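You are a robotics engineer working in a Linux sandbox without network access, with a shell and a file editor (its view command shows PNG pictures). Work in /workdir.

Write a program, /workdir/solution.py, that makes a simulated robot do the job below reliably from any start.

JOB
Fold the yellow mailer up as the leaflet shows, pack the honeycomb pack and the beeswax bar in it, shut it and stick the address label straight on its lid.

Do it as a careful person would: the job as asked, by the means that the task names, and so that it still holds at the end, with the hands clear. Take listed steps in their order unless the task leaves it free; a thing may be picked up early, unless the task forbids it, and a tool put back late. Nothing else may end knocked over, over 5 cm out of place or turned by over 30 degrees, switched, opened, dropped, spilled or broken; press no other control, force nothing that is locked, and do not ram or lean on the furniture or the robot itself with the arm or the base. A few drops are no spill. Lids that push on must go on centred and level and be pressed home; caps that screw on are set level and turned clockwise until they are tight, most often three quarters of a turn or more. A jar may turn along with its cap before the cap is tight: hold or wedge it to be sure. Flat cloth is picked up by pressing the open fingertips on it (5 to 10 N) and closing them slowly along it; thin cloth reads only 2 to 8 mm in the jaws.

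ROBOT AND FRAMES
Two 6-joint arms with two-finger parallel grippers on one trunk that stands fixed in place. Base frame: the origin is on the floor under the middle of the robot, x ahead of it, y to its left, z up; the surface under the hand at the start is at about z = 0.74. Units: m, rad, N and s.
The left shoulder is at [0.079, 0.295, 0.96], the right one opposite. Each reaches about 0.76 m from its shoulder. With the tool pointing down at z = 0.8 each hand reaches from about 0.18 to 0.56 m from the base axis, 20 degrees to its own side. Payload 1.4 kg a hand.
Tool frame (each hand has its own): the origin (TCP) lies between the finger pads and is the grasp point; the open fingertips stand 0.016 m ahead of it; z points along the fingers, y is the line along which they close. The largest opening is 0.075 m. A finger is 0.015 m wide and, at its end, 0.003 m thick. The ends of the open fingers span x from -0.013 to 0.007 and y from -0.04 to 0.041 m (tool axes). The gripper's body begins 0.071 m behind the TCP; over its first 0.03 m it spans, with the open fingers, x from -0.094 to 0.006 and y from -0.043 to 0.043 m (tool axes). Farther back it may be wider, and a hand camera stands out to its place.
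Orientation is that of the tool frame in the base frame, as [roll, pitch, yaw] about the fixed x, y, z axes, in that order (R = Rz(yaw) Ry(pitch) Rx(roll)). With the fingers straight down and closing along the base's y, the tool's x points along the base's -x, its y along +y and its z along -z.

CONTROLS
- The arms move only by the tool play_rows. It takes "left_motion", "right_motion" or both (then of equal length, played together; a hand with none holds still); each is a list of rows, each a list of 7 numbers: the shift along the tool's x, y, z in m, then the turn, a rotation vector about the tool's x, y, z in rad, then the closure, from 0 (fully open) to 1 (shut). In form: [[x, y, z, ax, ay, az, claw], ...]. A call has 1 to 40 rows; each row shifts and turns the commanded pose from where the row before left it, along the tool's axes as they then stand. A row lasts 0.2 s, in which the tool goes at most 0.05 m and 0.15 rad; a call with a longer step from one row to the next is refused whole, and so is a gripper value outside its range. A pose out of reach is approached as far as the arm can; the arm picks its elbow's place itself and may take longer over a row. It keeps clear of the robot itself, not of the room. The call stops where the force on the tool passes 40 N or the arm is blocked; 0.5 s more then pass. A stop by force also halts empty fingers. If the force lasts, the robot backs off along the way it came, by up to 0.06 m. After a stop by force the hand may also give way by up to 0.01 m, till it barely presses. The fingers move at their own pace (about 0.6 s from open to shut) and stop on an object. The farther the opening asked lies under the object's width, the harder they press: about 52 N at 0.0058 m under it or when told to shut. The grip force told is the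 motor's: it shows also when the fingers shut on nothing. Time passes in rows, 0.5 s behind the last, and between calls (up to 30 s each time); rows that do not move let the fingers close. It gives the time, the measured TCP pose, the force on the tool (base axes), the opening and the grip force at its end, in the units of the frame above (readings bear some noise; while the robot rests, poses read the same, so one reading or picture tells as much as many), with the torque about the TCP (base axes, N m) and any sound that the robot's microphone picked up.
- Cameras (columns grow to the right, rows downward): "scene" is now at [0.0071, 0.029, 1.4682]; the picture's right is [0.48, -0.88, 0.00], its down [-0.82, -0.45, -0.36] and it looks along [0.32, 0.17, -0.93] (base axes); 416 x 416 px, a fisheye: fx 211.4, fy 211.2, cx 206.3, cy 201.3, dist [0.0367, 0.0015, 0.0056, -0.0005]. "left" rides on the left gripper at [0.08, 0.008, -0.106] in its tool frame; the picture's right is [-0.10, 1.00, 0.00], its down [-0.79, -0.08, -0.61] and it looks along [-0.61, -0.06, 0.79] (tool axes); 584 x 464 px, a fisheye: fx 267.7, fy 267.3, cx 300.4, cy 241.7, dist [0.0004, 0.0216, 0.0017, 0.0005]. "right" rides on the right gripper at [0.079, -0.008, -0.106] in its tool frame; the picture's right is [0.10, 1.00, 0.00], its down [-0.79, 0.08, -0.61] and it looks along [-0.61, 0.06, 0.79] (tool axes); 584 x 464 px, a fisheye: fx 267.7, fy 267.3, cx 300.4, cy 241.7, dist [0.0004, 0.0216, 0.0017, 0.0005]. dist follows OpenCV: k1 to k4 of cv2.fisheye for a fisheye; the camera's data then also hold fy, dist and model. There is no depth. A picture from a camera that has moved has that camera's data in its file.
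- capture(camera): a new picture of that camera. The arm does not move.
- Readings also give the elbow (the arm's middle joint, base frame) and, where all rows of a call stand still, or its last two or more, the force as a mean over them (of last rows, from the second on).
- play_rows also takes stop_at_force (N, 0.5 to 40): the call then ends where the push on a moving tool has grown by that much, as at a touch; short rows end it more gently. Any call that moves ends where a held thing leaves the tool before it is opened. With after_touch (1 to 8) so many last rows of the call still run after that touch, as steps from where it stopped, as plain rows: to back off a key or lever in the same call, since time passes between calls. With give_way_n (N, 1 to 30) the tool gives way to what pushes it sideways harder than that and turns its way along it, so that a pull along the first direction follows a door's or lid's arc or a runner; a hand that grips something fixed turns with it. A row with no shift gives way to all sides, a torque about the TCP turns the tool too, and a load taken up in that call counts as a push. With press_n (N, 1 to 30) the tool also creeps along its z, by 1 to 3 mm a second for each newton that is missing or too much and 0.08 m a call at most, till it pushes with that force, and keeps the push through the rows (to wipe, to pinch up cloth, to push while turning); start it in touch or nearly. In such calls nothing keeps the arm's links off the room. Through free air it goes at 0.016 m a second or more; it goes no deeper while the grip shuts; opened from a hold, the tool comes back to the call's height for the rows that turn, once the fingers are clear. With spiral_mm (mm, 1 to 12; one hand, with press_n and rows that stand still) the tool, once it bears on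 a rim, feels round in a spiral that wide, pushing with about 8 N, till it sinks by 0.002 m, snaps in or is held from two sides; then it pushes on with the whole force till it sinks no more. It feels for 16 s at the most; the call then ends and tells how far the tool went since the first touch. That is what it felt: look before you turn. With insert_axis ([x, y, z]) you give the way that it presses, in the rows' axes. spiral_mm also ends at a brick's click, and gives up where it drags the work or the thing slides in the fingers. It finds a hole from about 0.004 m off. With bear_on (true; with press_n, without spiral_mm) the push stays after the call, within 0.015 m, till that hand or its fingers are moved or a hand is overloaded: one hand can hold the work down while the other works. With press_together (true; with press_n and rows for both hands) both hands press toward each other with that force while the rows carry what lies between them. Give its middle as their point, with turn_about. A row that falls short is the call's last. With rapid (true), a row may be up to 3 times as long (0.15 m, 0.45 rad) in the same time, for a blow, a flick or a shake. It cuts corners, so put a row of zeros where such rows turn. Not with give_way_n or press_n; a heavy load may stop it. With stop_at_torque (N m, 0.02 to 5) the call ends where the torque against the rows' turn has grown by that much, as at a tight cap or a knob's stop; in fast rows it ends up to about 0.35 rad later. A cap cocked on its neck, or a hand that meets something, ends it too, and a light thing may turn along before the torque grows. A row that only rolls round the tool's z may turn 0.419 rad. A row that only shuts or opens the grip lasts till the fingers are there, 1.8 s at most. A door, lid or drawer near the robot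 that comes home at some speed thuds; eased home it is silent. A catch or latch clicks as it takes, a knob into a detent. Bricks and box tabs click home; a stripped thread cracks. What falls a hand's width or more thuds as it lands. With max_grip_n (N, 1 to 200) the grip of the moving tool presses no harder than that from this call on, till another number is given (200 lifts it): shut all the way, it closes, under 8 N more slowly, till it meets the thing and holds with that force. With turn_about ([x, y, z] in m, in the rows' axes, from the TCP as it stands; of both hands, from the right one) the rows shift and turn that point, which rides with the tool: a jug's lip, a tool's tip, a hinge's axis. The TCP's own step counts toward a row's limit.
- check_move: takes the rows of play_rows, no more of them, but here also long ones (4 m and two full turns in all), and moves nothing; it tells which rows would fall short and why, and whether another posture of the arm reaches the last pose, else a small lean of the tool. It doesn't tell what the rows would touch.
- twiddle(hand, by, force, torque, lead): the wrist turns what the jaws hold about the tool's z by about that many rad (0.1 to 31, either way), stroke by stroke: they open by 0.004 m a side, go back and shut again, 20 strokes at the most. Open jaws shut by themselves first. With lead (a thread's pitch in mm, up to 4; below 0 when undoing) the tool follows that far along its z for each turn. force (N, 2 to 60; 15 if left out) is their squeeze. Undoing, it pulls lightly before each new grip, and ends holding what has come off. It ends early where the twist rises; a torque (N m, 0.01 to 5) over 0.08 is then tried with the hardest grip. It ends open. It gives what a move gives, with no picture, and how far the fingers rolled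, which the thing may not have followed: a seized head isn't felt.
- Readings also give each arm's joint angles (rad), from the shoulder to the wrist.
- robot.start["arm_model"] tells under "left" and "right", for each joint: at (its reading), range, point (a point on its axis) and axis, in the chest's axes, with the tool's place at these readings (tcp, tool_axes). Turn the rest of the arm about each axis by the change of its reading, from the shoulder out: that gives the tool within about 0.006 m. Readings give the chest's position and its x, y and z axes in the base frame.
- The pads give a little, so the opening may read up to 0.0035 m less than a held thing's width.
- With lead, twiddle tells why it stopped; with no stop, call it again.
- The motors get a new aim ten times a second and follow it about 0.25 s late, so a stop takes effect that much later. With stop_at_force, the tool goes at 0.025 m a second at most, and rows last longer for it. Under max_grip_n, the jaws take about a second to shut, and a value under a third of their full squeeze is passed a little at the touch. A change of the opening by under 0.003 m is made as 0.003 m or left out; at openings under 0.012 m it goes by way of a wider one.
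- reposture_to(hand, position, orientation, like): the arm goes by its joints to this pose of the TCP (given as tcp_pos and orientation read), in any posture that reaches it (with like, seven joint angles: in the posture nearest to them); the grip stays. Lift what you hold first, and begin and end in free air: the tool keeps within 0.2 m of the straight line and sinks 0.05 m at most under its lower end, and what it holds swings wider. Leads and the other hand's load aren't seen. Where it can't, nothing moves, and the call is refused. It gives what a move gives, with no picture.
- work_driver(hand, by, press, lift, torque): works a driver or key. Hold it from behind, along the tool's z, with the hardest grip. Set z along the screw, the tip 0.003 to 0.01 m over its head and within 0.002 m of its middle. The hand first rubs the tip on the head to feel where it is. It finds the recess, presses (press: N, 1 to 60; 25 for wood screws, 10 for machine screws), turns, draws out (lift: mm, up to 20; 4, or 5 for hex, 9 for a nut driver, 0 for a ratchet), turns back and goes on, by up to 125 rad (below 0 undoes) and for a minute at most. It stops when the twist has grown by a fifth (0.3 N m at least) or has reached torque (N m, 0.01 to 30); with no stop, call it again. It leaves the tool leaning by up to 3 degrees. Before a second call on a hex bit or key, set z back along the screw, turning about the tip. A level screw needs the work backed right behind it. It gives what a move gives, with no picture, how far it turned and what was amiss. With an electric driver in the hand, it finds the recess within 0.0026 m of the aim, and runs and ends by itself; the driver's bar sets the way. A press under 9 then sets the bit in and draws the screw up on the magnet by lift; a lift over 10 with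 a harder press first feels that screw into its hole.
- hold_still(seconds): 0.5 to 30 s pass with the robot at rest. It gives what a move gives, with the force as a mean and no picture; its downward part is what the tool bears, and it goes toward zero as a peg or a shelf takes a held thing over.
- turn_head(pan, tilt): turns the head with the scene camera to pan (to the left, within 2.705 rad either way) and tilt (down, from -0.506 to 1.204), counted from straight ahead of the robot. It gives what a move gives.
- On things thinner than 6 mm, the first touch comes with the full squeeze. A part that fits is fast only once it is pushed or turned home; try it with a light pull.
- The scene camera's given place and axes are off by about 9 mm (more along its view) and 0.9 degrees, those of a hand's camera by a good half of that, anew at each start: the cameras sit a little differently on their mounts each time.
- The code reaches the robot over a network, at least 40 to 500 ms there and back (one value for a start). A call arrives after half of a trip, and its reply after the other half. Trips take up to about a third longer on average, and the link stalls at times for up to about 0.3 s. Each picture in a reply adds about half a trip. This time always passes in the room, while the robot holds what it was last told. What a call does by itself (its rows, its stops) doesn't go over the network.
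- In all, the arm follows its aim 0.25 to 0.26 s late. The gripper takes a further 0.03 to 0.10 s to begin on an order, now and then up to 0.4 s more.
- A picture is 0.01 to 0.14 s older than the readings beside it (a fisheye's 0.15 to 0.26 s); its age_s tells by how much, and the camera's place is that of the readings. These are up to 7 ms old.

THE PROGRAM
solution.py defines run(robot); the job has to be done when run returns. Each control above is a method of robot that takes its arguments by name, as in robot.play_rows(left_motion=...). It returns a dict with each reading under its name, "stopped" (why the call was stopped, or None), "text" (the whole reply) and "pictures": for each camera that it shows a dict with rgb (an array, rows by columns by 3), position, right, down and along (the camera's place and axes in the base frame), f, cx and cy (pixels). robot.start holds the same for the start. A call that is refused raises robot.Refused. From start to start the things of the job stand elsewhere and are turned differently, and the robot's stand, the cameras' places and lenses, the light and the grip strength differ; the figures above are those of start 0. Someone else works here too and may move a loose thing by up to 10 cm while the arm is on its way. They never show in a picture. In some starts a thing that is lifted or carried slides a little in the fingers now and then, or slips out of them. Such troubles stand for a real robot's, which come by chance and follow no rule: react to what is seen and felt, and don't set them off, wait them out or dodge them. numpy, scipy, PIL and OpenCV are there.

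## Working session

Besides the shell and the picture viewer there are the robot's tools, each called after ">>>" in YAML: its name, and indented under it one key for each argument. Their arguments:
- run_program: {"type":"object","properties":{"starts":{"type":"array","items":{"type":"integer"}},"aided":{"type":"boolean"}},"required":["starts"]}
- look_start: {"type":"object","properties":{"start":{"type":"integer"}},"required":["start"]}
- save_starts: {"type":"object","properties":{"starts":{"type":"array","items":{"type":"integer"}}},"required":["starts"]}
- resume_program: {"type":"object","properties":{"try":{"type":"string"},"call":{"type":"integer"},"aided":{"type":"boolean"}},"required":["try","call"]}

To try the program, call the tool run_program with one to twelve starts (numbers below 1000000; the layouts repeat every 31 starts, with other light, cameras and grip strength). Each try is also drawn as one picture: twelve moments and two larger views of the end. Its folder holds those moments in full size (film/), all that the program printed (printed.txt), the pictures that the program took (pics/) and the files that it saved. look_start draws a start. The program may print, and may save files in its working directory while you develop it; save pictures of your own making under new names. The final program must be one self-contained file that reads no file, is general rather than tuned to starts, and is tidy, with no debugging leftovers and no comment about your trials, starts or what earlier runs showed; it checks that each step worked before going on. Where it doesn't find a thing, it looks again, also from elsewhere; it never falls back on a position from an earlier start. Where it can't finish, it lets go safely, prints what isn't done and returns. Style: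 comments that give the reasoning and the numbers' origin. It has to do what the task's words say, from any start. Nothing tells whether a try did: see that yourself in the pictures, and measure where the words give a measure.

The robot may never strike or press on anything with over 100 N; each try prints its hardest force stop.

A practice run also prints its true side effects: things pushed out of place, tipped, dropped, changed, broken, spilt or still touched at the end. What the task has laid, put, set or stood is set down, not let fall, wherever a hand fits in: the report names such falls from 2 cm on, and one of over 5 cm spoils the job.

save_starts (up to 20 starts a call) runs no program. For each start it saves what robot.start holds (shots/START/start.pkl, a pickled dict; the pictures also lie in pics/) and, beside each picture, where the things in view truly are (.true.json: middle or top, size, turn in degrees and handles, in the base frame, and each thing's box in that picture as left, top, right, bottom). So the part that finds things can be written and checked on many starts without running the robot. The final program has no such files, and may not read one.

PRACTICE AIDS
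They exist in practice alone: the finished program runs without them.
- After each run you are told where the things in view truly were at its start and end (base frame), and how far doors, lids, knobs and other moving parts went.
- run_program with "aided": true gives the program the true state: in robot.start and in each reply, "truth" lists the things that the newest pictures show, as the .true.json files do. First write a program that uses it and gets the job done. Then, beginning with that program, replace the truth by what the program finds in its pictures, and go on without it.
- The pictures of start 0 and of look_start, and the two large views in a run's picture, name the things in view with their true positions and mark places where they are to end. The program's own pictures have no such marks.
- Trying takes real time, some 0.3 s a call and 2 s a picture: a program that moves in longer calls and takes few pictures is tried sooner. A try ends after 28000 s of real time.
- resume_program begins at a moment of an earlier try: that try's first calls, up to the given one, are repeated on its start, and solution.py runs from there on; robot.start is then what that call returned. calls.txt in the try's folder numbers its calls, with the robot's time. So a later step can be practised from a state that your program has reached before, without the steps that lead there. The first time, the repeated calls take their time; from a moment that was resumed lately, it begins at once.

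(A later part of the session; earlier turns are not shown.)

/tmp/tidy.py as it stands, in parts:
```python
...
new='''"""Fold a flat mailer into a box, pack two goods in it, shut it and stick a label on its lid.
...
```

```bash
cd /workdir/dev; cat p_see.py
```

```text
# ======== Seeing

# A raster over the table, on which pictures and shapes are compared: rows run along x, columns along y.
CELL = 0.0025
CORNER = np.array([0.05, -0.85])
RASTER = np.stack(np.meshgrid(np.arange(400), np.arange(680), indexing="ij"), -1) * CELL + CORNER


def cells(xy):
    """Column and row of places on the table."""
    return ((xy - CORNER) / CELL)[..., ::-1]


def fill(shapes):
    """The cells inside some convex shapes, each given by points on the table."""
    mask = np.zeros(RASTER.shape[:2], np.uint8)
    for shape in shapes:
        cv2.fillConvexPoly(mask, cv2.convexHull(np.int32(cells(shape[:, :2]) * 16)), 1, shift=4)
    return mask > 0


def distance(mask):
    """How far each cell is from the nearest marked one."""
    return np.minimum(cv2.distanceTransform(np.uint8(~mask), cv2.DIST_L2, 5) * CELL, 9)


def grown(mask, by):
    return distance(mask) <= by


def warmth(rgb):
    """Red against blue, nearly free of the brightness. The 30 keeps dark grain from counting as a colour."""
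    return (rgb[..., 0] - rgb[..., 2]) / (rgb.sum(-1) + 30)


class View:
    """A picture and the true place of its camera. Things are found by their outlines against the blue table."""

    def __init__(self, picture, p, R):
        self.lens, self.p, self.R = picture, p, R
        rgb = cv2.GaussianBlur(picture["rgb"].astype(np.float32), (0, 0), 0.7)
        # The bluest pixels are the table's; giving it one colour takes the camera's cast and brightness out.
        # The warmth is then -0.13 for the table, -0.05 to 0 for grey and white, and 0.22 for yellow.
        warm = warmth(rgb)
        rgb *= [105, 130, 160] / np.median(rgb[warm < np.percentile(warm, 2) + 0.03], axis=0)
        warm, light = warmth(rgb), rgb.mean(-1)
        # Only white is bright in all three colours.
        # A closing takes out the label's print, which would pass for its edge.
        disc = cv2.getStructuringElement(cv2.MORPH_ELLIPSE, (7, 7))
        self.warm, self.paper = warm, cv2.morphologyEx(rgb.min(-1), cv2.MORPH_CLOSE, disc)
        table, yellow = (warm < -0.085) & (light < 190), warm > 0.1
        kinds = {"yellow": (yellow, table),
                 "pale": (~table & (light > 105), table),
                 "dark": (~table & ~yellow & (light < 125), table),
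                 "white": (self.paper > 165, self.paper < 155)}
        # 1 where a pixel has the colour of that kind of thing, -1 where it has that of its background
        self.signs = {kind: np.float32(inside) - outside for kind, (inside, outside) in kinds.items()}
        # Inside the box all is yellow, but the goods are some 40 levels brighter than the shade right beside them.
        self.signs["bright"] = np.clip((light - cv2.GaussianBlur(light, (0, 0), 3.5)) / 15, -1, 1)
        self.maps = {}

    def project(self, points):
        """Columns and rows of some points, by OpenCV's fisheye model."""
        d = (points - self.p) @ self.R
        r = np.hypot(d[..., 0], d[..., 1]) + 1e-9
        angle = np.arctan2(r, d[..., 2])
        scale = angle * np.polyval([*self.lens["dist"][::-1], 1], angle ** 2) / r
        return d[..., :2] * scale[..., None] * [self.lens["f"], self.lens["fy"]] + [self.lens["cx"], self.lens["cy"]]

    def shadow(self, points):
        """Where the rays through some points meet the table."""
        d = points - self.p
        return self.p[:2] + d[..., :2] * (TABLE - self.p[2]) / np.minimum(d[..., 2:], -0.01)

    def pixels(self, image, uv):
        return cv2.remap(image, np.float32(uv), None, cv2.INTER_LINEAR)

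    def map(self, kind):
        """The signs of a kind of colour, as seen on the table's raster."""
        if kind not in self.maps:
            self.maps[kind] = self.pixels(self.signs[kind],
                                          self.project(np.dstack([RASTER, np.full(RASTER.shape[:2], TABLE)])))
        return self.maps[kind]

    def covers(self, *things):
        """The cells of the raster that some things hide from this camera."""
        return fill(self.shadow(body) for thing in things for body in thing.bodies())

    def agreement(self, box):
        """The area of yellow less that of the table within the mailer's silhouette, in square cm."""
        return self.map("yellow")[self.covers(box)].sum() * CELL ** 2 * 1e4

    def misses(self, thing):
        """How much of the table shows well inside a thing's silhouette, in square cm. Hands in the way do not count."""
        return np.sum(self.map("yellow")[~grown(~self.covers(thing), 0.008)] < -0.5) * CELL ** 2 * 1e4

    def match(self, thing, kind, reach, turns, blind=False, instead=-1):
        """Slide and turn a thing's silhouette to where it is filled and has background all round: the thing there, and
        a score up to 1. The blind cells count as background instead (-1), or not at all (0)."""
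        pad = int(reach / CELL)
        signs = np.pad(np.where(blind, np.float32(instead), self.map(kind)), pad)
        best = (-1, thing)
        for turn in turns:
            inside = self.covers(thing.at(thing.x, thing.y, thing.yaw + turn))
            if not inside.any():
                continue
            near = grown(inside, thing.margin)
            col, row, width, height = cv2.boundingRect(np.uint8(near))
            ring = near & ~inside
            template = (inside / inside.sum() - ring / ring.sum())[row:row + height, col:col + width]
            scores = cv2.matchTemplate(signs[row:row + height + 2 * pad, col:col + width + 2 * pad],
                                       np.float32(template / 2), cv2.TM_CCORR)
            _, score, _, (dy, dx) = cv2.minMaxLoc(scores)
            if score > best[0]:
                best = (score, thing.at(thing.x + (dx - pad) * CELL, thing.y + (dy - pad) * CELL, thing.yaw + turn))
        return best[1], best[0]

    def outline(self, bodies):
        """Points on the silhouette of some convex bodies,
        as mixtures of their corners, and the outward normals in the picture."""
        corners = np.vstack(bodies)
        flat, uv = self.shadow(corners), self.project(corners)
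        firsts = np.cumsum([0] + [len(body) for body in bodies])
        hulls = [a + cv2.convexHull(np.float32(flat[a:b] * 1000), returnPoints=False)[:, 0]
                 for a, b in zip(firsts, firsts[1:])]
        tail, head = np.concatenate(hulls), np.concatenate([np.roll(hull, -1) for hull in hulls])
        side = (flat[head] - flat[tail]) @ [[0, -1], [1, 0]]
        side /= np.linalg.norm(side, axis=1, keepdims=True) + 1e-12
        counts = np.minimum(np.linalg.norm(uv[head] - uv[tail], axis=1) // 3, 30).astype(int)
        edge = np.repeat(np.arange(len(tail)), counts)
        mix = np.zeros((len(edge), len(corners)))
        mix[range(len(edge)), head[edge]] = along = np.concatenate([(np.arange(n) + 0.5) / max(n, 1) for n in counts])
        mix[range(len(edge)), tail[edge]] = 1 - along
        points = mix @ corners
        # a point counts where no other body lies within three pixels of it
        pixel = np.linalg.norm(points - self.p, axis=1, keepdims=True) / self.lens["f"]
        beyond = self.shadow(points) + side[edge] * 3 * pixel
        outside = beyond @ side.T > np.sum(flat[tail] * side, 1)
        free = np.logical_or.reduceat(outside, np.cumsum([0] + [len(hull) for hull in hulls[:-1]]), axis=1).all(1)
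        at = self.project(points)
        normal = (self.project(points + 1e-3 * (corners[head] - corners[tail])[edge]) - at) @ [[0, 1], [-1, 0]]
        return mix[free], at[free], (normal / np.linalg.norm(normal, axis=1, keepdims=True))[free]

    def edges(self, at, normal, kind, radius):
        """Along each normal, how far off the step from the thing's colour to its background lies,
        and whether there is one."""
        steps = np.arange(-radius - 3, radius + 3.1, 0.5)
        uv = at[:, None] + steps[:, None] * normal[:, None]
        # shade and shadows change the warmth little; only the white label is better told by its brightness
        value, sign = self.pixels(self.paper if kind == "white" else self.warm, uv), self.pixels(self.signs[kind], uv)
        slope = (value[:, 4:-8] - value[:, 8:-4]) * (1 - 0.5 * np.abs(steps[6:-6]) / radius)
        slope *= (sign[:, 1:-11] > 0.5) & (sign[:, 11:-1] < -0.5)
        k = slope.argmax(1)
        window = value[np.arange(len(k))[:, None], k[:, None] + np.arange(13)]
        # the edge lies where a sharp step would hold the same amount of the thing's colour
        share = (window - window[:, -1:]) / np.maximum(window[:, :1] - window[:, -1:], 1e-6)
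        return steps[k] + (np.clip(share, 0, 1).sum(1) - 0.5) / 2, slope.max(1) > 0

    def fit(self, make, spread, kind, radii):
        """Fit the bodies make(x) to the picture, with x expected about 0 within spread. Gives x, its information
        matrix, and the part of the outline that was found where the fit puts it."""
        spread = np.r_[spread, 0.5]
        x, H, found = np.zeros(len(spread)), np.eye(len(spread)), 0.0
        for radius in radii:
            mix, at, normal = self.outline(make(x[:-1] * spread[:-1]))
            if len(at) == 0:
                break
            off, seen = self.edges(at, normal, kind, radius)
            # the last unknown is a bias in pixels, by which blur and shading move all edges outward
            J = [np.sum((self.project(mix @ np.vstack(make(((x + dx) * spread)[:-1]))) - at) * normal, 1) / 0.01
                 for dx in np.eye(len(x))[:-1] * 0.01]
            J = np.c_[np.transpose(J), np.full(len(at), spread[-1])][seen]
            off, step = off[seen] - x[-1] * spread[-1], np.zeros(len(x))
            # edges that lie far off the fit count less and less, since they belong to something else
            for scale in np.geomspace(radius, max(radius / 6, 0.6), 6):
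                weight = 1 / (1 + ((off - J @ step) / scale) ** 2) ** 2
                H = J.T @ (J * weight[:, None]) + np.eye(len(x))
                step = np.linalg.solve(H, J.T @ (off * weight) - x)
            x, found = x + step, np.sum(np.abs(off - J @ step) < 1.5) / len(at)
        return (x * spread)[:-1], np.linalg.inv((np.linalg.inv(H) * np.outer(spread, spread))[:-1, :-1]), found

    def refine(self, thing, kind, loose=None, radii=(5, 3, 2)):
        """The thing's place by its edges.
        loose: the creases that are fitted too, with the doubt about each in degrees."""
        loose = loose or {}
        moved = lambda x: thing.at(thing.x + x[0], thing.y + x[1], thing.yaw + x[2],
                                   **{n: thing.angles[n] + d for n, d in zip(loose, x[3:])})
        x, _, found = self.fit(lambda x: moved(x).bodies(), [0.01, 0.01, 8, *loose.values()], kind, radii)
        return moved(x), found


class Eyes:
    """Takes pictures, and learns from the flat blank where the cameras and the hands truly are."""

    # The errors to expect, from the few degrees and millimetres by which the readings are said to be off. Of an arm:
    # joint offsets, turn and shift of its foot, turn and shift of its camera. Of the head's camera: turn and shift.
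    ARM = np.repeat([0.03, 0.02, 0.003, 0.008, 0.004], [6, 3, 3, 3, 3])
    HEAD = np.array([0.012, 0.012, 0.012, 0.006, 0.006, 0.009])
    # what that leaves unexplained in one picture: sag and play of the joints
    PLAY = np.repeat([0.002, 0.0007], 3)

    def __init__(self, rig):
        self.rig = rig
        self.head = np.zeros(6)
        self.blanks, self.sights = [], []

    def place(self, camera, picture, q, err):
        """The camera's true place and axes, for given errors."""
        p = np.array(picture["position"])
        R = Rotation.from_matrix(np.c_[picture["right"], picture["down"], picture["along"]]).as_matrix()
        if camera == "scene":
            return p + R @ err[3:], R @ rot(err[:3])
        arm = self.rig.arms[camera]
        (p0, R0), (p1, R1) = arm.chain(q)[:2], arm.true_chain(q, err)[:2]
        return p1 + R1 @ (R0.T @ (p - p0) + err[15:]), R1 @ rot(err[12:15]) @ R0.T @ R

    def view(self, camera="scene"):
        """A new picture."""
        picture, arm = self.rig.robot.capture(camera=camera)["pictures"][camera], self.rig.arms.get(camera)
        q = arm.exact_q() if arm else None
        view = View(picture, *self.place(camera, picture, q, arm.err if arm else self.head))
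        view.source = (camera, picture, q)
        return view

    def sight(self, view):
        """Note where a camera stands as told by the newest blank's outline, if enough of that is seen."""
        blank = self.blanks[-1]
        seen, _ = view.match(blank, "yellow", 0.04, range(-9, 10, 3))
        bodies = seen.bodies()
        # to turn and shift the camera is to move the blank the other way
        x, H, found = view.fit(lambda x: [(body - view.p - x[3:]) @ rot(x[:3]) + view.p for body in bodies],
                               np.repeat([0.04, 0.012], 3), "yellow", (20, 12, 7, 4, 2, 2))
        if found > 0.3:
            weights = np.linalg.cholesky(np.linalg.inv(np.linalg.inv(H) * 4 + np.diag(self.PLAY ** 2))).T
            self.sights.append((view.source, len(self.blanks) - 1, seen, view.p + x[3:], rot(x[:3]) @ view.R, weights))

    def calibrate(self):
        """The errors of both arms and the head's camera, and the blank's places, that explain all sights best."""
        spread = np.r_[self.ARM, self.ARM, self.HEAD, [0.03, 0.03, 3] * len(self.blanks)]
        start = np.r_[np.zeros(42), np.ravel([(b.x, b.y, b.yaw) for b in self.blanks])]

        def misfit(x):
            v = start + x * spread
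            errors, out = dict(left=v[:18], right=v[18:36], scene=v[36:42]), [x]
            for (camera, picture, q), k, seen, p, R, weights in self.sights:
                blank = Box(*v[42 + 3 * k:45 + 3 * k])
                p1, R1 = self.place(camera, picture, q, errors[camera])
                out.append(weights @ np.r_[rotvec(seen.R @ blank.R.T @ R1 @ R.T), seen.p(*blank.local(p1)) - p])
            return np.concatenate(out)

        # the problem is nearly linear, so one Jacobian serves; reweighting keeps a bad sight from pulling
        x = (np.r_[self.rig.arms["left"].err, self.rig.arms["right"].err, self.head, start[42:]] - start) / spread
        off = misfit(x)
        J = np.transpose([(misfit(x + dx) - off) / 0.01 for dx in np.eye(len(x)) * 0.01])
        for turn in range(8):
            weight = np.r_[np.ones(len(x)),
                           np.repeat(1 / (1 + np.mean(off[len(x):].reshape(-1, 6) ** 2, 1) * (turn > 1) / 4), 6)]
            x = x - np.linalg.solve(J.T @ (J * weight[:, None]), J.T @ (off * weight))
            off = misfit(x)
        v = start + x * spread
        self.rig.arms["left"].err, self.rig.arms["right"].err, self.head = v[:18], v[18:36], v[36:42]
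        self.blanks = [Box(*pose) for pose in v[42:].reshape(-1, 3)]
        self.res = off[len(v):].reshape(-1, 6)  # dev
```

```bash
cd /workdir/dev; cat x_dev.py; cat /tmp/lab.py; cat mk.py
```

```text
import time, pickle, os, base64, io, zlib, traceback
np.set_printoptions(precision=1, suppress=True, linewidth=170)
_log=open('log.txt','w')
def print(*a):
    _log.write(' '.join(str(x) for x in a)+'\n'); _log.flush()
def pname(n):
    n=n[14:]
    return {'front wall':'front','back wall':'back','tuck flap':'tuck'}.get(n) or n.replace('lid wing','wing').replace('wall top','top').replace(' wall','')
def short(n): return n if ' ' not in n else n[0].upper()+''.join(w[0] for w in n.split()[1:])
n4=1
class Dev:
    gauge=(0j,1+0j); things={}; first=0; true=None; shown={}; rec=[]; calls=0; job=None; extra=''
def read_truth(reply):
    T=reply.get('truth')
    if not T: return
    if Dev.true is None: Dev.true=Box(0,0,0)
    T=[dict(t) for t in T]
    for t in T:
        for k in('centre','pivot'):
            if k in t: c=Dev.gauge[0]+Dev.gauge[1]*complex(*t[k][:2]); t[k]=[round(float(c.real),3+(n4)),round(float(c.imag),3+n4),t[k][2]]
        if 'yaw' in t: t['yaw']=round(float(t['yaw']+np.degrees(np.angle(Dev.gauge[1]))),1)
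    B=Dev.true; P=[];Q=[]
    for t in T:
        if t['name']=='yellow mailer': B.x,B.y=t['centre'][:2]; B.yaw=t['yaw']; B.tilt=t['tilt']; P.append((0,0)); Q.append(t['centre'][:2])
        elif 'now' in t: B.angles[pname(t['name'])]=t['now']
        else:
            for n in THINGS:
                if t['name'].endswith(n) and 'centre' in t:
                    o=Dev.things.get(n); Dev.things[n]=t
                    if o and n!='label' and Dev.job and n in Dev.job.things and np.linalg.norm(np.subtract(o['centre'],t['centre']))>0.012: print('  MOVED',n,o['centre'],o['yaw'],'->',t['centre'],t['yaw'],t['tilt'])
    fr=B.frames()
    for t in T:
        if 'now' in t:
            n=pname(t['name']); R,o=fr[n]; a=PANELS[n][1]
            if n in('front','back','lid','tuck') or n.split()[1] in('outer','top','inner'): P.append((R@[*a,0]+o)[:2]/1000); Q.append(t['pivot'][:2])
    if len(P)>=4:
        P=np.array(P)@[1,1j];Q=np.array(Q)@[1,1j]; r=np.sum((Q-Q.mean())*np.conj(P-P.mean())); r/=abs(r); o=Q.mean()-r*P.mean()
        B.x,B.y,B.yaw=o.real,o.imag,np.degrees(np.angle(r))
def snap(job,q,w):
    b=Dev.true or job.box
    if b: Dev.rec.append(dict(q=q,w=w,box=(b.x,b.y,b.yaw,dict(b.angles)),tag=job.tag))
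class Spy:
    def __init__(s,r): s.r=r; s.start=r.start; s.Refused=r.Refused
    def __getattr__(s,n):
        def f(**k):
            o=getattr(s.r,n)(**k); Dev.calls+=1; read_truth(o)
            for l in o['text'].split('\n'):
                if any(w in l for w in('sound','heard','click','thud','slip','left the')): print('  >>',l[:200])
            if Dev.job and n!='capture':
                for q,w in o.get('trace',[({h:np.array(o[h+'_joint angles'])[JOINTS] for h in HANDS},{h:o[h+'_grip_width'] for h in HANDS})]): snap(Dev.job,q,w)
            return o
        return f
def show(job,tag,*hands):
    B=Dev.true
    if B is None: return
    o=[f'{len(Dev.rec)-1} {tag}']; M=job.box
    for h in hands:
        a=job.arms[h]; o.append(f"{h[0]}:{M.local(a.where())} lag{M.R.T@(a.where()-a.aim.p)*1000} F{M.R.T@a.force}"+(f" w{a.width*1000:.1f} g{job.rig.reply[h+'_finger_force']:.0f}" if job.rig.reply[h+'_finger_force']>1 else ''))
    d=M.local(B.p(0,0,0)); dy=(B.yaw-M.yaw+180)%360-180
    if np.hypot(*d[:2])>1.5 or abs(dy)>0.7: o.append(f'M({d[0]:.0f},{d[1]:.0f},{dy:.0f})')
    if getattr(B,'tilt',0): o.append(f'tilt{B.tilt}')
    for n,v in B.angles.items():
        if abs(v-Dev.shown.get(n,0))>=1.5: o.append(f'{short(n)}={v:.0f}'); Dev.shown[n]=v
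    print(*o)
def spoil(job,side):
    job.spoilt=getattr(job,'spoilt',{}); n=job.spoilt[side]=job.spoilt.get(side,0)+1
    hit=SPOIL and n<=3 and kind(job)%2==0 and side=='left'
    if hit: print('Trying a spoilt lock')
    return hit
SPOIL=False
kind=lambda job:round(job.rig.robot.start['left_tcp_pos'][0]*1e4)%4
_on_ear=Job.on_ear
def on_ear(job,side,back,pitch,opening):
    if 0 and SPOIL and kind(job)==2 and back>81: back,pitch=81,pitch-(back-81)
    return _on_ear(job,side,back,pitch,opening)
Job.on_ear=on_ear
Job.spoil=spoil
def force_slide(job):
    if SPOIL and 'x' not in job.stations:
        f=job.stations['flat'];s=(-1)**(kind(job)//2);job.stations['x']=f.at(f.x+0.03*s,f.y+0.05,f.yaw+10*s);print('Trying a displaced box');job.slide('x')
def first_rim(job):
    if SPOIL and kind(job)%2 and not hasattr(job,'rimmed'):
        job.rimmed=1;job.rims=[[86.5,90.5,102.5,98.5,94.5],[106.5,102.5,90.5,98.5,94.5]][kind(job)//2];print('Trying bad rims');return 5
    return 0
Job.force_slide=force_slide;Job.first_rim=first_rim
Job.show=show; Job.tag=''
def misses(rig,paths):
    for hand in paths:
        a=rig.arms[hand]
        if a.miss>0.002: print("out of reach",a.name,np.round(a.aim.p*1000),round(a.miss,4),np.degrees(a.q_goal))
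        a.miss=0.0
Rig.misses=misses
def planned(job,view):
    print("stations",[(round(b.x,3),round(b.y,3)) for b in job.stations.values()])
    pickle.dump(dict(lens=view.lens,p=view.p,R=view.R,box=(job.box.x,job.box.y,job.box.yaw),things={n:(t.x,t.y,t.yaw,t.size,t.base) for n,t in job.things.items()}),open('plan.pkl','wb'))
Job.planned=planned
wrap=lambda a,m=360:(a+m/2)%m-m/2
def seen(job,view,box,found,gains):
    if len(gains)>1: print('  states',np.round(np.array(gains)-gains[0]+5))
    B=Dev.true
    if B is None: print('  look',round(box.x*1000),round(box.y*1000),round(box.yaw,1),f'found{found:.2f}'); return
    e=B.local(box.p(0,0,0)); m=job.box.local(B.p(0,0,0))
    print(f'  look ({B.x*1000:.0f},{B.y*1000:.0f},{B.yaw:.0f}) err({e[0]:.1f},{e[1]:.1f},{wrap(box.yaw-B.yaw):.1f}) found{found:.2f} moved({m[0]:.0f},{m[1]:.0f},{wrap(B.yaw-job.box.yaw):.0f})',
          *[f'{short(n)}{box.angles[n]:.0f}/{B.angles[n]:.0f}' for n in PANELS if abs(box.angles[n]-B.angles[n])>8])
    Dev.views.append(dict(tag=job.tag,lens={k:v for k,v in view.lens.items()},p=view.p,R=view.R,true=(B.x,B.y,B.yaw,dict(B.angles)),belief=(job.box.x,job.box.y,job.box.yaw,dict(job.box.angles)),q={h:(a.q,a.width) for h,a in job.arms.items()}))
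def spotted(job,view,name,thing,score,found):
    t=Dev.things.get(name)
    print(f'  spot {view.source[0]} {name} ({thing.x*1000:.0f},{thing.y*1000:.0f},{thing.yaw:.0f}) score{score:.2f} found{found:.2f}',
          f"err({(thing.x-t['centre'][0])*1000:.1f},{(thing.y-t['centre'][1])*1000:.1f},{wrap(thing.yaw-t['yaw'],180):.1f})" if t else '')
def measured(job,view,bodies,held,found):
    t=Dev.things.get('label')
    print('  held',held,f'found{found:.2f}',bodies[0].mean(0)*1000,t and (t['centre'],t['yaw'],t['tilt']))
Job.likelies=lambda job,name,a,b:name in GOODS and b[1]>a[1]-0.05 and b[1]>0.33 and print(f'  lies {name} {a[1]:.2f} {b[1]:.2f}')
Job.seen=seen;Job.spotted=spotted;Job.measured=measured;Dev.views=[]
_cal=Job.calibrate
def calibrate(job,count):
    _cal(job,count);B=Dev.true;print('  cal',len(job.eyes.sights),'res',np.sqrt(np.mean(job.eyes.res**2)).round(2),'worst',np.sqrt(np.mean(job.eyes.res**2,1)).max().round(2))
    if B:
        r=np.exp(1j*np.radians(job.box.yaw-B.yaw));o=complex(job.box.x,job.box.y)-r*complex(B.x,B.y);print('  gauge',round((job.box.x-B.x)*1000,1),round((job.box.y-B.y)*1000,1),round(wrap(job.box.yaw-B.yaw),1))
        Dev.gauge=(o+r*Dev.gauge[0],r*Dev.gauge[1]);Dev.things={};job.rig.wait(0.5)
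Job.calibrate=calibrate
class Saver(pickle.Pickler):
    def persistent_id(s,o):
        if isinstance(o,Spy): return 'robot'
        if isinstance(o,type) and globals().get(o.__name__) is o and o.__module__==Job.__module__: return o.__name__
        if isinstance(o,np.ndarray) and o.ndim==3 and o.dtype==np.uint8: return 'None'
        if isinstance(o,View): return 'None'
class Loader(pickle.Unpickler):
    def persistent_load(s,n): return s.robot if n=='robot' else globals().get(n)
def save_state(job,name):
    f=io.BytesIO(); Saver(f).dump(dict(gauge=Dev.gauge,true=Dev.true,things=Dev.things,shown=Dev.shown,job=job))
    pickle.dump(dict(calls=Dev.calls,data=zlib.compress(f.getvalue())),open(f'state_{name}.pkl','wb'))
EXPECT=dict(rbe=['right back ear'],lbe=['left back ear'],lfe=['left front ear'],rfe=['right front ear'],front=['front'],lr=['left inner'],rr=['right inner'],wings=['right wing','left wing'])
def run(robot):
    global RUN
    t0=time.time(); robot=Spy(robot)
    if STATE and robot.start['time']>0:
        RUN,st=STATE[min(STATE,key=lambda t:abs(t-robot.start['time']))]; st=pickle.loads(base64.b64decode(st)); L=Loader(io.BytesIO(zlib.decompress(st['data']))); L.robot=robot; d=L.load()
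        Dev.gauge=d.get('gauge',Dev.gauge); Dev.first=Dev.calls=st['calls']; Dev.true,Dev.things,Dev.shown,job=d['true'],d['things'],d['shown'],d['job']
    else: job=Job(robot)
    Dev.job=job
    try:
        for name,(_,f) in zip(NAMES,job.steps()):
            if name not in RUN: continue
            save_state(job,name); job.tag=name; print('==',name,job.rig.reply['time'],Dev.calls,round(time.time()-t0)); f(); job.show('done')
            if Dev.true and name in EXPECT:
                bad=[(k,Dev.true.angles[k]) for k in EXPECT[name] if Dev.true.angles[k]<70]
                if bad: print('FAILED',bad); break
        else: print('== DONE',job.rig.reply['time'],Dev.calls,round(time.time()-t0))
        save_state(job,'end')
    except Exception as e:
        print('FAILED',repr(e)); print(traceback.format_exc()[-900:] if not isinstance(e,(Unfinished,Upset)) else '')
    finally:
        pickle.dump(dict(rec=Dev.rec,err={h:a.err for h,a in job.arms.items()}),open('rec.pkl','wb')); pickle.dump(Dev.views,open('views.pkl','wb'))
NAMES='find bring rbe front lfe lbe rfe lr rr seat pack wings tuck close turn label'.split()
_put=Job.put
def put(job,name,goal,grip):
    if TRIAL and name=='pack' and goal.base==FLOOR and not hasattr(job,'tried') and round(job.rig.robot.start['left_tcp_pos'][0]*1e4)%4==0:
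        job.tried=1;print('Trying a misplaced pack');goal=Thing(*job.box.p(0,4,0)[:2],goal.yaw+10,goal.size,FLOOR)
    _put(job,name,goal,grip)
Job.put=put;TRIAL=False
import glob,json,numpy as np,cv2,sys
from PIL import Image,ImageDraw
exec(open('/workdir/solution.py').read())
fs=[]
for d in sorted(glob.glob('/workdir/runs/08[123]_start*')):
    r=sorted(glob.glob(d+'/pics/*_right.png'))[-1]
    l=[f for f in sorted(glob.glob(d+'/pics/*_left.png')) if f.split('/')[-1]>r.split('/')[-1]]
    fs+=l[:1]
W=Image.new('RGB',(1260,880))
for k,f in enumerate(fs):
    rgb=np.array(Image.open(f).convert('RGB'));v=View(dict(rgb=rgb),0,0)
    sl=np.s_[160:270,205:345]
    s=v.signs['white'][sl]
    a=np.clip(v.paper[sl],0,255).astype(np.uint8)
    im=np.dstack([a,a,a]);im[s>0,2]//=2;im[s==0,1]//=2
    W.paste(Image.fromarray(rgb[sl]),(k%9*140,k//9*220));W.paste(Image.fromarray(im),(k%9*140,k//9*220+110))
    ImageDraw.Draw(W).text((k%9*140+2,k//9*220+2),f.split('start')[1].split('/')[0],fill='white')
W.save('/workdir/dev/v.png');print(len(fs))
"""mk.py FROM TO [RUN:START:FROM:TO ...] : dev solution; fresh starts run stages FROM..TO, resumed tries run their own"""
import sys,re,glob,base64,pickle,os
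os.chdir('/workdir/dev')
src=''.join(open(f).read() for f in('p_core.py','p_box.py','p_see.py','p_plan.py','p_work.py','p_job.py','x_dev.py')+(('x_exp.py',) if os.environ.get('EXP') else ()))
names=re.search(r"NAMES='(.*?)'",src)[1].split()
span=lambda a,b:names[names.index(a):names.index(b)+1]
S={}
for arg in sys.argv[3:]:
    r,s,a,b=arg.split(':');d=f'/workdir/runs/{int(r):03d}_start{s}';raw=open(f'{d}/state_{a}.pkl','rb').read()
    t=float(re.search(rf'^== {a} (\S+)',open(d+'/log.txt').read(),re.M)[1]);S[t]=(span(a,b),base64.b64encode(raw).decode())
    print('resume',os.path.basename(d),'call',pickle.loads(raw)['calls'],'time',t)
open('../solution.py','w').write(src+f'\nRUN={span(*sys.argv[1:3])}\nSTATE={S!r}\n')
```

```bash
cd /workdir; python3 -c "
from PIL import Image
d='runs/083_start3139/pics/'
a=Image.open(d+'567_right.png').convert('RGB');b=Image.open(d+'576_left.png').convert('RGB')
W=Image.new('RGB',(1168,464));W.paste(a,(0,0));W.paste(b,(584,0));W.save('dev/v.png')
"; cat runs/083_start3139/printed.txt | head; cat dev/p_core.py
```

```text
Trying again: the label is not in the hand
Trying again: the right hand does not reach there
Trying again: the right hand does not reach there
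Trying again: the right hand does not reach there
Trying again: the right hand does not reach there
Stopped: the label could not be taken. Not done: stick the label on.
"""Fold a flat mailer into a box, pack two goods in it, shut it and stick a label on its lid.

The parts of this file, in order: the arms; the mailer's shape; seeing; room on the table; what all steps need; the
steps. Places are in metres in the base frame, and in mm in the axes of the mailer or of a thing. Turns and folds are in
degrees.
"""
import contextlib
import itertools
import re
from functools import partial

import cv2
import numpy as np
from scipy.spatial import ConvexHull, cKDTree
from scipy.spatial.transform import Rotation
from scipy.stats import qmc

HANDS = ("left", "right")
# the height of the table's top, as given with the job
TABLE = 0.74
X, Y, UP = np.eye(3)


class Upset(Exception):
    """A step has gone wrong in a way that a fresh look and another try may mend."""


class Unfinished(Exception):
    """The job cannot go on."""


def unit(v):
    v = np.asarray(v, float)
    return v / np.linalg.norm(v)


def rot(v):
    """Rotation matrix of a rotation vector (Rodrigues)."""
    return cv2.Rodrigues(np.asarray(v, float))[0]


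def rotvec(R):
    return Rotation.from_matrix(R).as_rotvec()


def rx(deg):
    return rot([np.radians(deg), 0, 0])


def rz(deg):
    return rot([0, 0, np.radians(deg)])


def cross(a, b):
    """For single vectors this is much faster than np.cross, and time passes while the program computes."""
    return np.array([a[1] * b[2] - a[2] * b[1], a[2] * b[0] - a[0] * b[2], a[0] * b[1] - a[1] * b[0]])


def skin(corners, spacing):
    """Points all over the convex hull of some corners, about spacing apart."""
    corners, points = np.array(corners, float), []
    for a, b, c in corners[ConvexHull(corners).simplices]:
        n = int(max(np.linalg.norm(b - a), np.linalg.norm(c - a), np.linalg.norm(c - b)) / spacing) + 1
        points += [a + (b - a) * i / n + (c - a) * j / n for i in range(n + 1) for j in range(n + 1 - i)]
    points = np.array(points)
    return points[np.unique(np.round(points / spacing), axis=0, return_index=True)[1]]


def block(xs, ys, zs):
    """The points of a grid; with two values each, the corners of a block."""
    return np.array([[x, y, z] for x in xs for y in ys for z in zs], float)


def tube(a, b, radius, rings):
    """Points on a cylinder from a to b."""
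    u = unit(cross(b - a, [0.3, 0.5, 0.8]))
    v = cross(unit(b - a), u)
    turn = np.arange(10)[:, None] * np.pi / 5
    return (np.linspace(a, b, rings)[:, None] + radius * (np.cos(turn) * u + np.sin(turn) * v)).reshape(-1, 3)


# ======== The arms

# the tool's axes with the fingers straight down, and the fingertips' place in the tool frame
DOWN = np.diag([-1.0, 1.0, -1.0])
TIP = np.array([0.0, 0.0, 0.016])
# Seven angles are read for six joints; the third never changes.
JOINTS = [0, 1, 3, 4, 5, 6]
# The joints are springs, in N m a radian: this is how far each one lags behind its order under a known push.
STIFFNESS = np.array([250, 300, 250, 12, 12, 9.0])
# The hand's shape in tool axes. A finger is a triangular blade: straight on the camera's side, sloping by 45 degrees on
# the other, 3 mm thick at its end. Behind it come the gripper's body, its motor and the camera on a stalk.
BLADE = np.r_[skin(np.r_[block((6, -6), (0, 3), (16,)), block((6,), (0, 22), (-55,)),
                         block((-60,), (0, 24), (-35, -55))], 6),
              skin(np.r_[block((6,), (0, 22), (-55, -71)), block((-60,), (0, 24), (-35,)),
                         block((-100,), (0, 28), (-45, -71))], 10)] / 1000
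PALM = np.r_[skin(block((-94, 6), (-43, 43), (-101, -71)), 12),
             tube(np.array([-44, 0, -101]), np.array([-44, 0, -200]), 33, 7),
             tube(np.array([-10, 0, -100]), np.array([80, 0, -122]), 12, 8),
             skin(block((68, 98), (-22, 22), (-136, -104)), 10)] / 1000


class Arm:
    """One arm's kinematics, as read and as it truly stands."""

    # points on what the hand carries, in tool axes
    load = np.zeros((0, 3))

    def __init__(self, name, start):
        m = start["arm_model"][name]
        self.name = name
        chest = np.array(start["chest position"])
        self.at = np.array(m["at"])[JOINTS]
        self.range = np.array(m["range"])[JOINTS]
        self.point = np.array(m["point"])[JOINTS] + chest
        self.axis = np.array([unit(m["axis"][j]) for j in JOINTS])
        self.tcp = np.array(m["tcp"]) + chest
        self.tool = Rotation.from_matrix(np.array(m["tool_axes"]).T).as_matrix()
        # errors: 6 joint offsets, foot turn and shift, camera mount turn and shift
        self.err = np.zeros(18)
        # how far ahead the hand has to stay at the height of the trunk's edge: the robot keeps 20 mm off that
        self.limit = 0.156
        self.aim = None
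        self.miss = 0.0  # dev
        self.read(start)
        self.sync()
        self.q_home = self.q

    def read(self, reply):
        n = self.name
        self.q = np.array(reply[n + "_joint angles"])[JOINTS]
        self.p = np.array(reply[n + "_tcp_pos"])
        self.R = Rotation.from_euler("xyz", reply[n + "_orientation"]).as_matrix()
        self.force = np.array(reply.get(n + "_mean force", reply[n + "_wrist_force"]))
        self.width = reply[n + "_grip_width"]

    def sync(self):
        """Take the place where the arm stands for the one that it was last sent to."""
        self.cmd = (self.p, self.R)
        self.aim = Aim(*self.pose(), self.aim.claw if self.aim else 0.0)
        self.q_goal = self.q

    def chain(self, q):
        """The tool's place and axes as they would be read, and each joint's axis and a point on it."""
        R, t = np.eye(3), np.zeros(3)
        axes, points = [], []
        for j in range(6):
            a, p = R @ self.axis[j], R @ self.point[j] + t
            axes.append(a)
            points.append(p)
            Q = rot(a * (q[j] - self.at[j]))
            R, t = Q @ R, Q @ (t - p) + p
        return R @ self.tcp + t, R @ self.tool, np.array(axes), np.array(points)

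    def true_chain(self, q, err=None):
        """The same with the arm's errors: where it truly stands."""
        err = self.err if err is None else err
        p, R, axes, points = self.chain(q + err[:6])
        F, foot = rot(err[6:9]), self.point[0]
        return F @ (p - foot) + foot + err[9:12], F @ R, axes @ F.T, (points - foot) @ F.T + foot + err[9:12]

    def exact_q(self):
        """Joint angles refined by the pose reading, which has more digits."""
        p, R, axes, points = self.chain(self.q)
        J = np.vstack([np.cross(axes, p - points).T, axes.T * 0.1])
        e = np.r_[self.p - p, rotvec(self.R @ R.T) * 0.1]
        return self.q + np.linalg.solve(J.T @ J + 1e-4 * np.eye(6), J.T @ e)

    def pose(self):
        """True place of the shut fingertips and the tool's axes."""
        p, R = self.true_chain(self.exact_q())[:2]
        return p + R @ TIP, R

    def solve(self, tip, R, q):
        """Joint angles for a true pose, and how far they miss it. Damped Newton steps; a radian counts as 0.2 m."""
        p = tip - R @ TIP
        for _ in range(40):
            pq, Rq, axes, points = self.true_chain(q)
            e = np.r_[p - pq, rotvec(R @ Rq.T) * 0.2]
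            miss = np.linalg.norm(e)
            if miss < 2e-5:
                break
            J = np.vstack([np.cross(axes, pq - points).T, axes.T * 0.2])
            step = np.linalg.solve(J.T @ J + 1e-5 * np.eye(6), J.T @ e)
            step *= min(1.0, 0.4 / np.abs(step).max())
            new = np.clip(q + step, self.range[:, 0] + 0.01, self.range[:, 1] - 0.01)
            if np.abs(new - q).max() < 1e-5:
                break
            q = new
        return q, miss

    def posture(self, aim):
        """The joint angles for an aim;
        None unless there is room to spare at the joints and the elbow is not yet straight."""
        # the fourth joint lies about 0.25 m behind the fingertips, which rules most poses out at once
        if np.linalg.norm(aim.tip() + aim.R @ [-0.044, 0, -0.256] - self.point[1]) > 0.55:
            return None
        q, miss = self.solve(aim.tip(), aim.R, self.q_home)
        points = self.chain(q)[3]
        spare = np.minimum(q - self.range[:, 0], self.range[:, 1] - q).min()
        bent = np.linalg.norm(points[3] - points[1]) < 0.497
        return q if miss < 1e-3 and spare > 0.08 and bent else None

    def aim_at(self, q, claw):
        p, R = self.true_chain(q)[:2]
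        return Aim(p + R @ TIP, R, claw)

    def shape(self, q, claw):
        """Points on the hand, the wrist and the forearm."""
        p, R, axes, at = self.true_chain(q)
        finger = BLADE + [0, 0.0375 * (1 - claw), 0]
        return np.r_[np.r_[finger, finger * [1, -1, 1], PALM, self.load] @ R.T + p,
                     tube(at[3] - 0.038 * axes[3], at[3] + 0.038 * axes[3], 0.033, 5),
                     tube(at[4] - 0.07 * axes[4], at[4] + 0.02 * axes[4], 0.03, 6),
                     tube(at[3], at[2] + 0.04 * UP, 0.03, 14)]

    def sweep(self, aims):
        """The arm's shape at each of some aims."""
        return np.vstack([self.shape(self.solve(aim.tip(), aim.R, self.q_home)[0], aim.claw) for aim in aims])

    def order(self, q, aim):
        """The pose to command for an aim that has these joint angles. To push, the soft joints are sent beyond it."""
        axes, points = self.true_chain(q)[2:]
        torques = np.cross(axes, aim.p - points) @ aim.push + axes @ aim.twist
        return self.chain(q + torques / STIFFNESS)[:2]

    def row(self, aim):
        """The row that takes the commanded pose to an aim."""
        self.q_goal, miss = self.solve(aim.tip(), aim.R, self.q_goal)  # dev
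        #final self.q_goal = self.solve(aim.tip(), aim.R, self.q_goal)[0]
        self.miss = max(self.miss, miss)  # dev
        (p, R), (p0, R0) = self.order(self.q_goal, aim), self.cmd
        shift, turn = R0.T @ (p - p0), rotvec(R0.T @ R)
        # a row that would be too long is cut to the limit of 0.05 m and 0.15 rad; the next one makes up for it
        part = 1 / max(1, np.linalg.norm(shift) / 0.0495, np.linalg.norm(turn) / 0.149)
        self.cmd, self.aim = (p0 + R0 @ shift * part, R0 @ rot(turn * part)), aim
        return [float(v) for v in np.r_[shift * part, turn * part, aim.claw]]

    def where(self):
        """True place of the tool point that the last aim was about."""
        tip, R = self.pose()
        return tip + R @ (self.aim.at - TIP)


class Aim:
    """Where a point of the tool (at) is to be, the tool's axes, the closure, and the force and torque to exert."""

    def __init__(self, p, R, claw, at=TIP, push=(0, 0, 0), twist=(0, 0, 0)):
        self.p, self.R, self.claw = np.asarray(p, float), R, float(claw)
        self.at, self.push, self.twist = np.asarray(at, float), np.asarray(push, float), np.asarray(twist, float)

    def tip(self):
        return self.p + self.R @ (TIP - self.at)

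    def but(self, shift=0.0, **changes):
        """A copy that is shifted or otherwise changed."""
        values = dict(p=self.p + shift, R=self.R, claw=self.claw, at=self.at, push=self.push, twist=self.twist)
        return Aim(**{**values, **changes})

    def turned(self, point, Q):
        return self.but(p=point + Q @ (self.p - point), R=Q @ self.R)

    def toward(self, other, t):
        """The aim at a part t of the way to another."""
        p = self.p + self.R @ (other.at - self.at)
        R = self.R @ rot(rotvec(self.R.T @ other.R) * t)
        return Aim(p + (other.p - p) * t, R, other.claw, other.at, self.push + (other.push - self.push) * t,
                   self.twist + (other.twist - self.twist) * t)


class Rig:
    """Both arms: turns aims into rows, and keeps the readings."""

    def __init__(self, robot):
        self.robot = robot
        self.reply, self.clicks, self.blocked = robot.start, 0, set()
        self.arms = {h: Arm(h, robot.start) for h in HANDS}

    def note(self, reply):
        self.reply = reply
        self.clicks += (reply.get("heard") or "").count("click")
        for arm in self.arms.values():
            arm.read(reply)
        return reply

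    def anchor(self, hand):
        """Rows are relative; an absolute order to stay put tells what the commanded pose is."""
        arm = self.arms[hand]
        p, R = arm.p, arm.R
        with contextlib.suppress(self.robot.Refused):
            self.note(self.robot.reposture_to(hand=hand, position=p.tolist(),
                                              orientation=Rotation.from_matrix(R).as_euler("xyz").tolist(),
                                              like=list(self.reply[hand + "_joint angles"])))
        arm.sync()
        arm.cmd = (p, R)

    def move(self, paths, step=0.035, turn=0.12, rest=0, tries=3, **options):
        """paths: {hand: [Aim, ...]}, equally long, with straight lines between. A row goes at most a step and a turn,
        and adds at most 3 N. rest: the number of still rows at the end."""
        steps = {hand: [] for hand in paths}
        for goals in zip(*paths.values()):
            starts = [(steps[hand] or [self.arms[hand].aim])[-1] for hand in paths]
            n = max(max(1, np.linalg.norm(b.tip() - a.tip()) / step, np.linalg.norm(rotvec(a.R.T @ b.R)) / turn,
                        np.linalg.norm(b.push - a.push) / 3) for a, b in zip(starts, goals))
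            for hand, a, b in zip(paths, starts, goals):
                steps[hand] += [a.toward(b, t) for t in np.linspace(0, 1, int(np.ceil(n - 1e-6)) + 1)[1:]]
        steps = {hand: aims + aims[-1:] * rest for hand, aims in steps.items()}
        count = len(steps[hand])
        for first in range(0, count, 40):
            rows = {hand + "_motion": [self.arms[hand].row(aim) for aim in aims[first:first + 40]]
                    for hand, aims in steps.items()}
            self.misses(paths)  # dev
            reply = self.note(self.robot.play_rows(**rows, **options))
            if reply["stopped"] or "out of reach" in reply["text"]:
                print("stopped:", reply["stopped"], [l for l in reply["text"].split("\n") if "out of reach" in l])  # dev
                # Unlike a row that falls short, a stop voids the commands of both arms,
                # so a hand that was holding has to bear on again.
                resting = {hand: [arm.aim] for hand, arm in self.arms.items() if hand not in paths and reply["stopped"]}
                for hand in (*paths, *resting):
                    self.anchor(hand)
                if resting and tries:
                    self.move(resting, tries=0)
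                short = re.search(r"out of reach.*?row (\d+)", reply["text"])
                row = re.search(r"row (\d+) \((\w+) hand", reply["stopped"] or "")
                lost = row and "left the tool" in reply["stopped"]
                if lost and len(self.arms[row[2]].load):
                    self.arms[row[2]].load = Arm.load
                    raise Upset("a thing has slipped out of the fingers")
                # Card that springs off a finger also counts as a thing lost, and a row that falls short ends the call.
                # The move then goes on; only a blocked moving hand is a reason to give it up.
                if reply["stopped"] and (not row or row[2] in paths and not lost):
                    self.blocked.update(paths)
                    raise Upset("a hand has met something in its way")
                done = first + (int(row[1]) - 1 if row else int(short[1]) if short else count)
                if done < count and not tries:
                    # the same choice of pose would fail again, so later choices keep farther off the trunk
                    for hand in paths:
                        self.arms[hand].limit += 0.008
                    raise Upset("a hand does not get there")
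                if done < count:
                    self.move({hand: aims[done:] for hand, aims in steps.items()}, step, turn, 0, tries - 1, **options)
                return

    def go(self, hand, *path, **options):
        self.move({hand: path}, **options)

    def wait(self, seconds):
        self.note(self.robot.hold_still(seconds=seconds))


def tool(jaws, camera, lean=0.0, pitch=0.0):
    """Tool axes: fingers down, closing along jaws, the camera on the given side; the tips are then swung
    away from the camera by pitch and toward jaws by lean (degrees)."""
    x = cross(UP, jaws)
    x = unit(x) * np.sign(x @ camera)
    R = np.c_[x, cross(-UP, x), -UP]
    return rot(cross(-UP, unit(jaws)) * np.radians(lean)) @ rot(cross(UP, x) * np.radians(pitch)) @ R


def fingertip(R, toward, opening):
    """The tool point at the gripping face's end, on the finger that lies toward this direction. It is the corner
    on the camera's side, which is lowest when the tips swing away from the camera."""
    return TIP + [0.006, np.sign(R[:, 1] @ toward) * opening / 2000, 0]


def corner(R):
    """The lowest corner of the shut fingertips."""
    return TIP + [0.006, -0.003 * np.sign(R[2, 1]), 0]


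def claw(opening):
    """The closure for an opening in mm, of 75 at the most."""
    return 1 - opening / 75
```

View /workdir/dev/v.png

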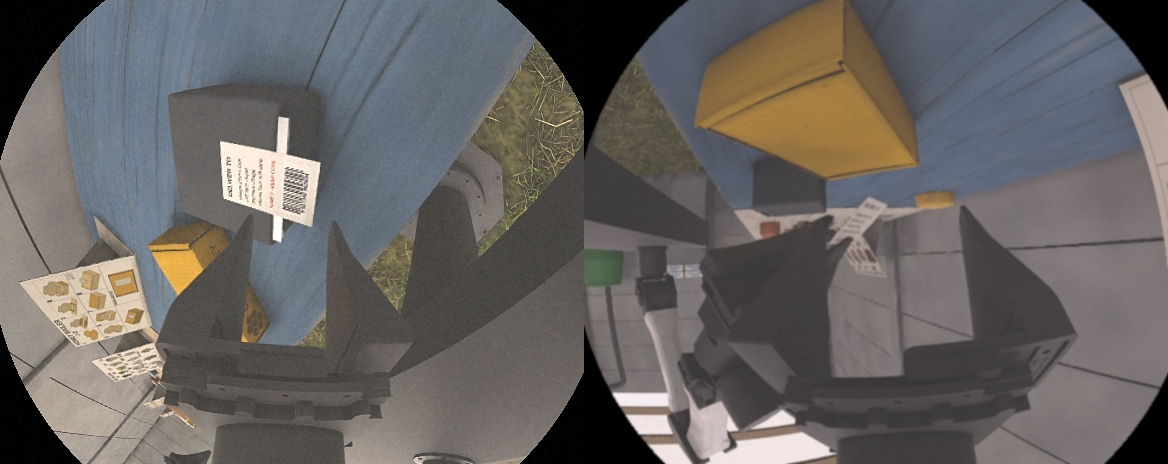

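```bash
cd /workdir; cat runs/083_start3139/pics/576_left.json; echo; cat runs/083_start3139/pics/567_right.json; echo; cat runs/084_start3139/log.txt | tail -30; ls runs/083_start3139; sed -n 515,545p runs/083_start3139/calls.txt; ls runs/083_start3139/film
```

```text
{"position": [0.336, 0.2866, 0.8962], "right": [0.9116, 0.4097, 0.0348], "down": [0.0061, -0.0982, 0.9951], "along": [0.4111, -0.907, -0.092], "f": 267.7, "cx": 300.4, "cy": 241.7, "fy": 267.3, "dist": [0.0004, 0.0216, 0.0017, 0.0005], "model": "fisheye", "age_s": 0.218}
{"position": [0.2709, -0.29, 0.9736], "right": [-0.8281, -0.3715, -0.4198], "down": [-0.5509, 0.6778, 0.4868], "along": [0.1037, 0.6345, -0.7661], "f": 267.7, "cx": 300.4, "cy": 241.7, "fy": 267.3, "dist": [0.0004, 0.0216, 0.0017, 0.0005], "model": "fisheye", "age_s": 0.233}
lag 3.6
lag 1.8
57 dragged l:[-194.     4.4    1.2] lag[ 1.   4.4 -1.4] F[-1.9  4.6 10.1] w0.0 g33 r:[125.4  -1.2  -0.7] lag[ 5.4 -1.2 -3.3] F[ 2.3 -7.2  6.5] w0.0 g43 M(1,-3,-8)
  look (392,129,-98) err(0.3,-1.0,0.0) found0.71 moved(1,-3,-8)
  look (397,129,-91) err(0.4,-1.0,-0.2) found0.75 moved(1,2,-1)
lag 1.1
lag 0.6
  look (397,129,-90) err(0.3,-1.5,-0.2) found0.93 moved(-0,1,1)
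  look (397,129,-90) err(0.2,-1.5,-0.1) found0.93 moved(-0,1,0)
  look (397,129,-90) err(0.2,-1.5,-0.1) found0.93 moved(-0,1,0)
lag 3.1
lag 0.7
lag 0.7
lag 1.1
lag 1.5
lag 1.4
lag 2.0
  look (397,129,-90) err(0.2,-1.5,-0.1) found0.93 moved(-0,2,0)
lag 2.3
lag 2.8
lag 2.7
lag 1.5
lag 2.0
lag 1.2
lag 1.9
  look (397,129,-90) err(0.3,-1.5,-0.2) found0.93 moved(-0,1,0)
  cal 34 res 0.65 worst 1.21
  gauge -0.0 -2.6 -0.3
76 done
== DONE 263.2 126 244
calls.txt
film
film.png
pics
printed.txt
solution.py
515 1208.5 s play_rows
516 1211.2 s play_rows
517 1211.4 s capture
518 1212.0 s capture
519 1218.0 s play_rows
520 1218.2 s capture
521 1222.2 s play_rows
522 1227.1 s play_rows
523 1227.2 s capture
524 1233.0 s play_rows
525 1234.5 s play_rows
526 1237.9 s play_rows
527 1242.9 s play_rows
528 1243.0 s capture
529 1243.7 s capture
530 1251.1 s play_rows
531 1251.3 s capture
532 1253.5 s play_rows
533 1255.0 s play_rows
534 1257.5 s play_rows
535 1259.4 s play_rows
536 1263.1 s play_rows
537 1265.6 s play_rows
538 1270.6 s play_rows
539 1270.8 s capture
540 1271.1 s capture
541 1276.5 s play_rows
542 1277.8 s play_rows
543 1279.1 s play_rows
544 1285.9 s play_rows
545 1286.1 s capture
00_0s.png
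01_288s.png
02_581s.png
03_716s.png
04_881s.png
05_968s.png
06_1092s.png
07_1218s.png
08_1286s.png
09_1302s.png
10_1320s.png
11_1336s.png
```

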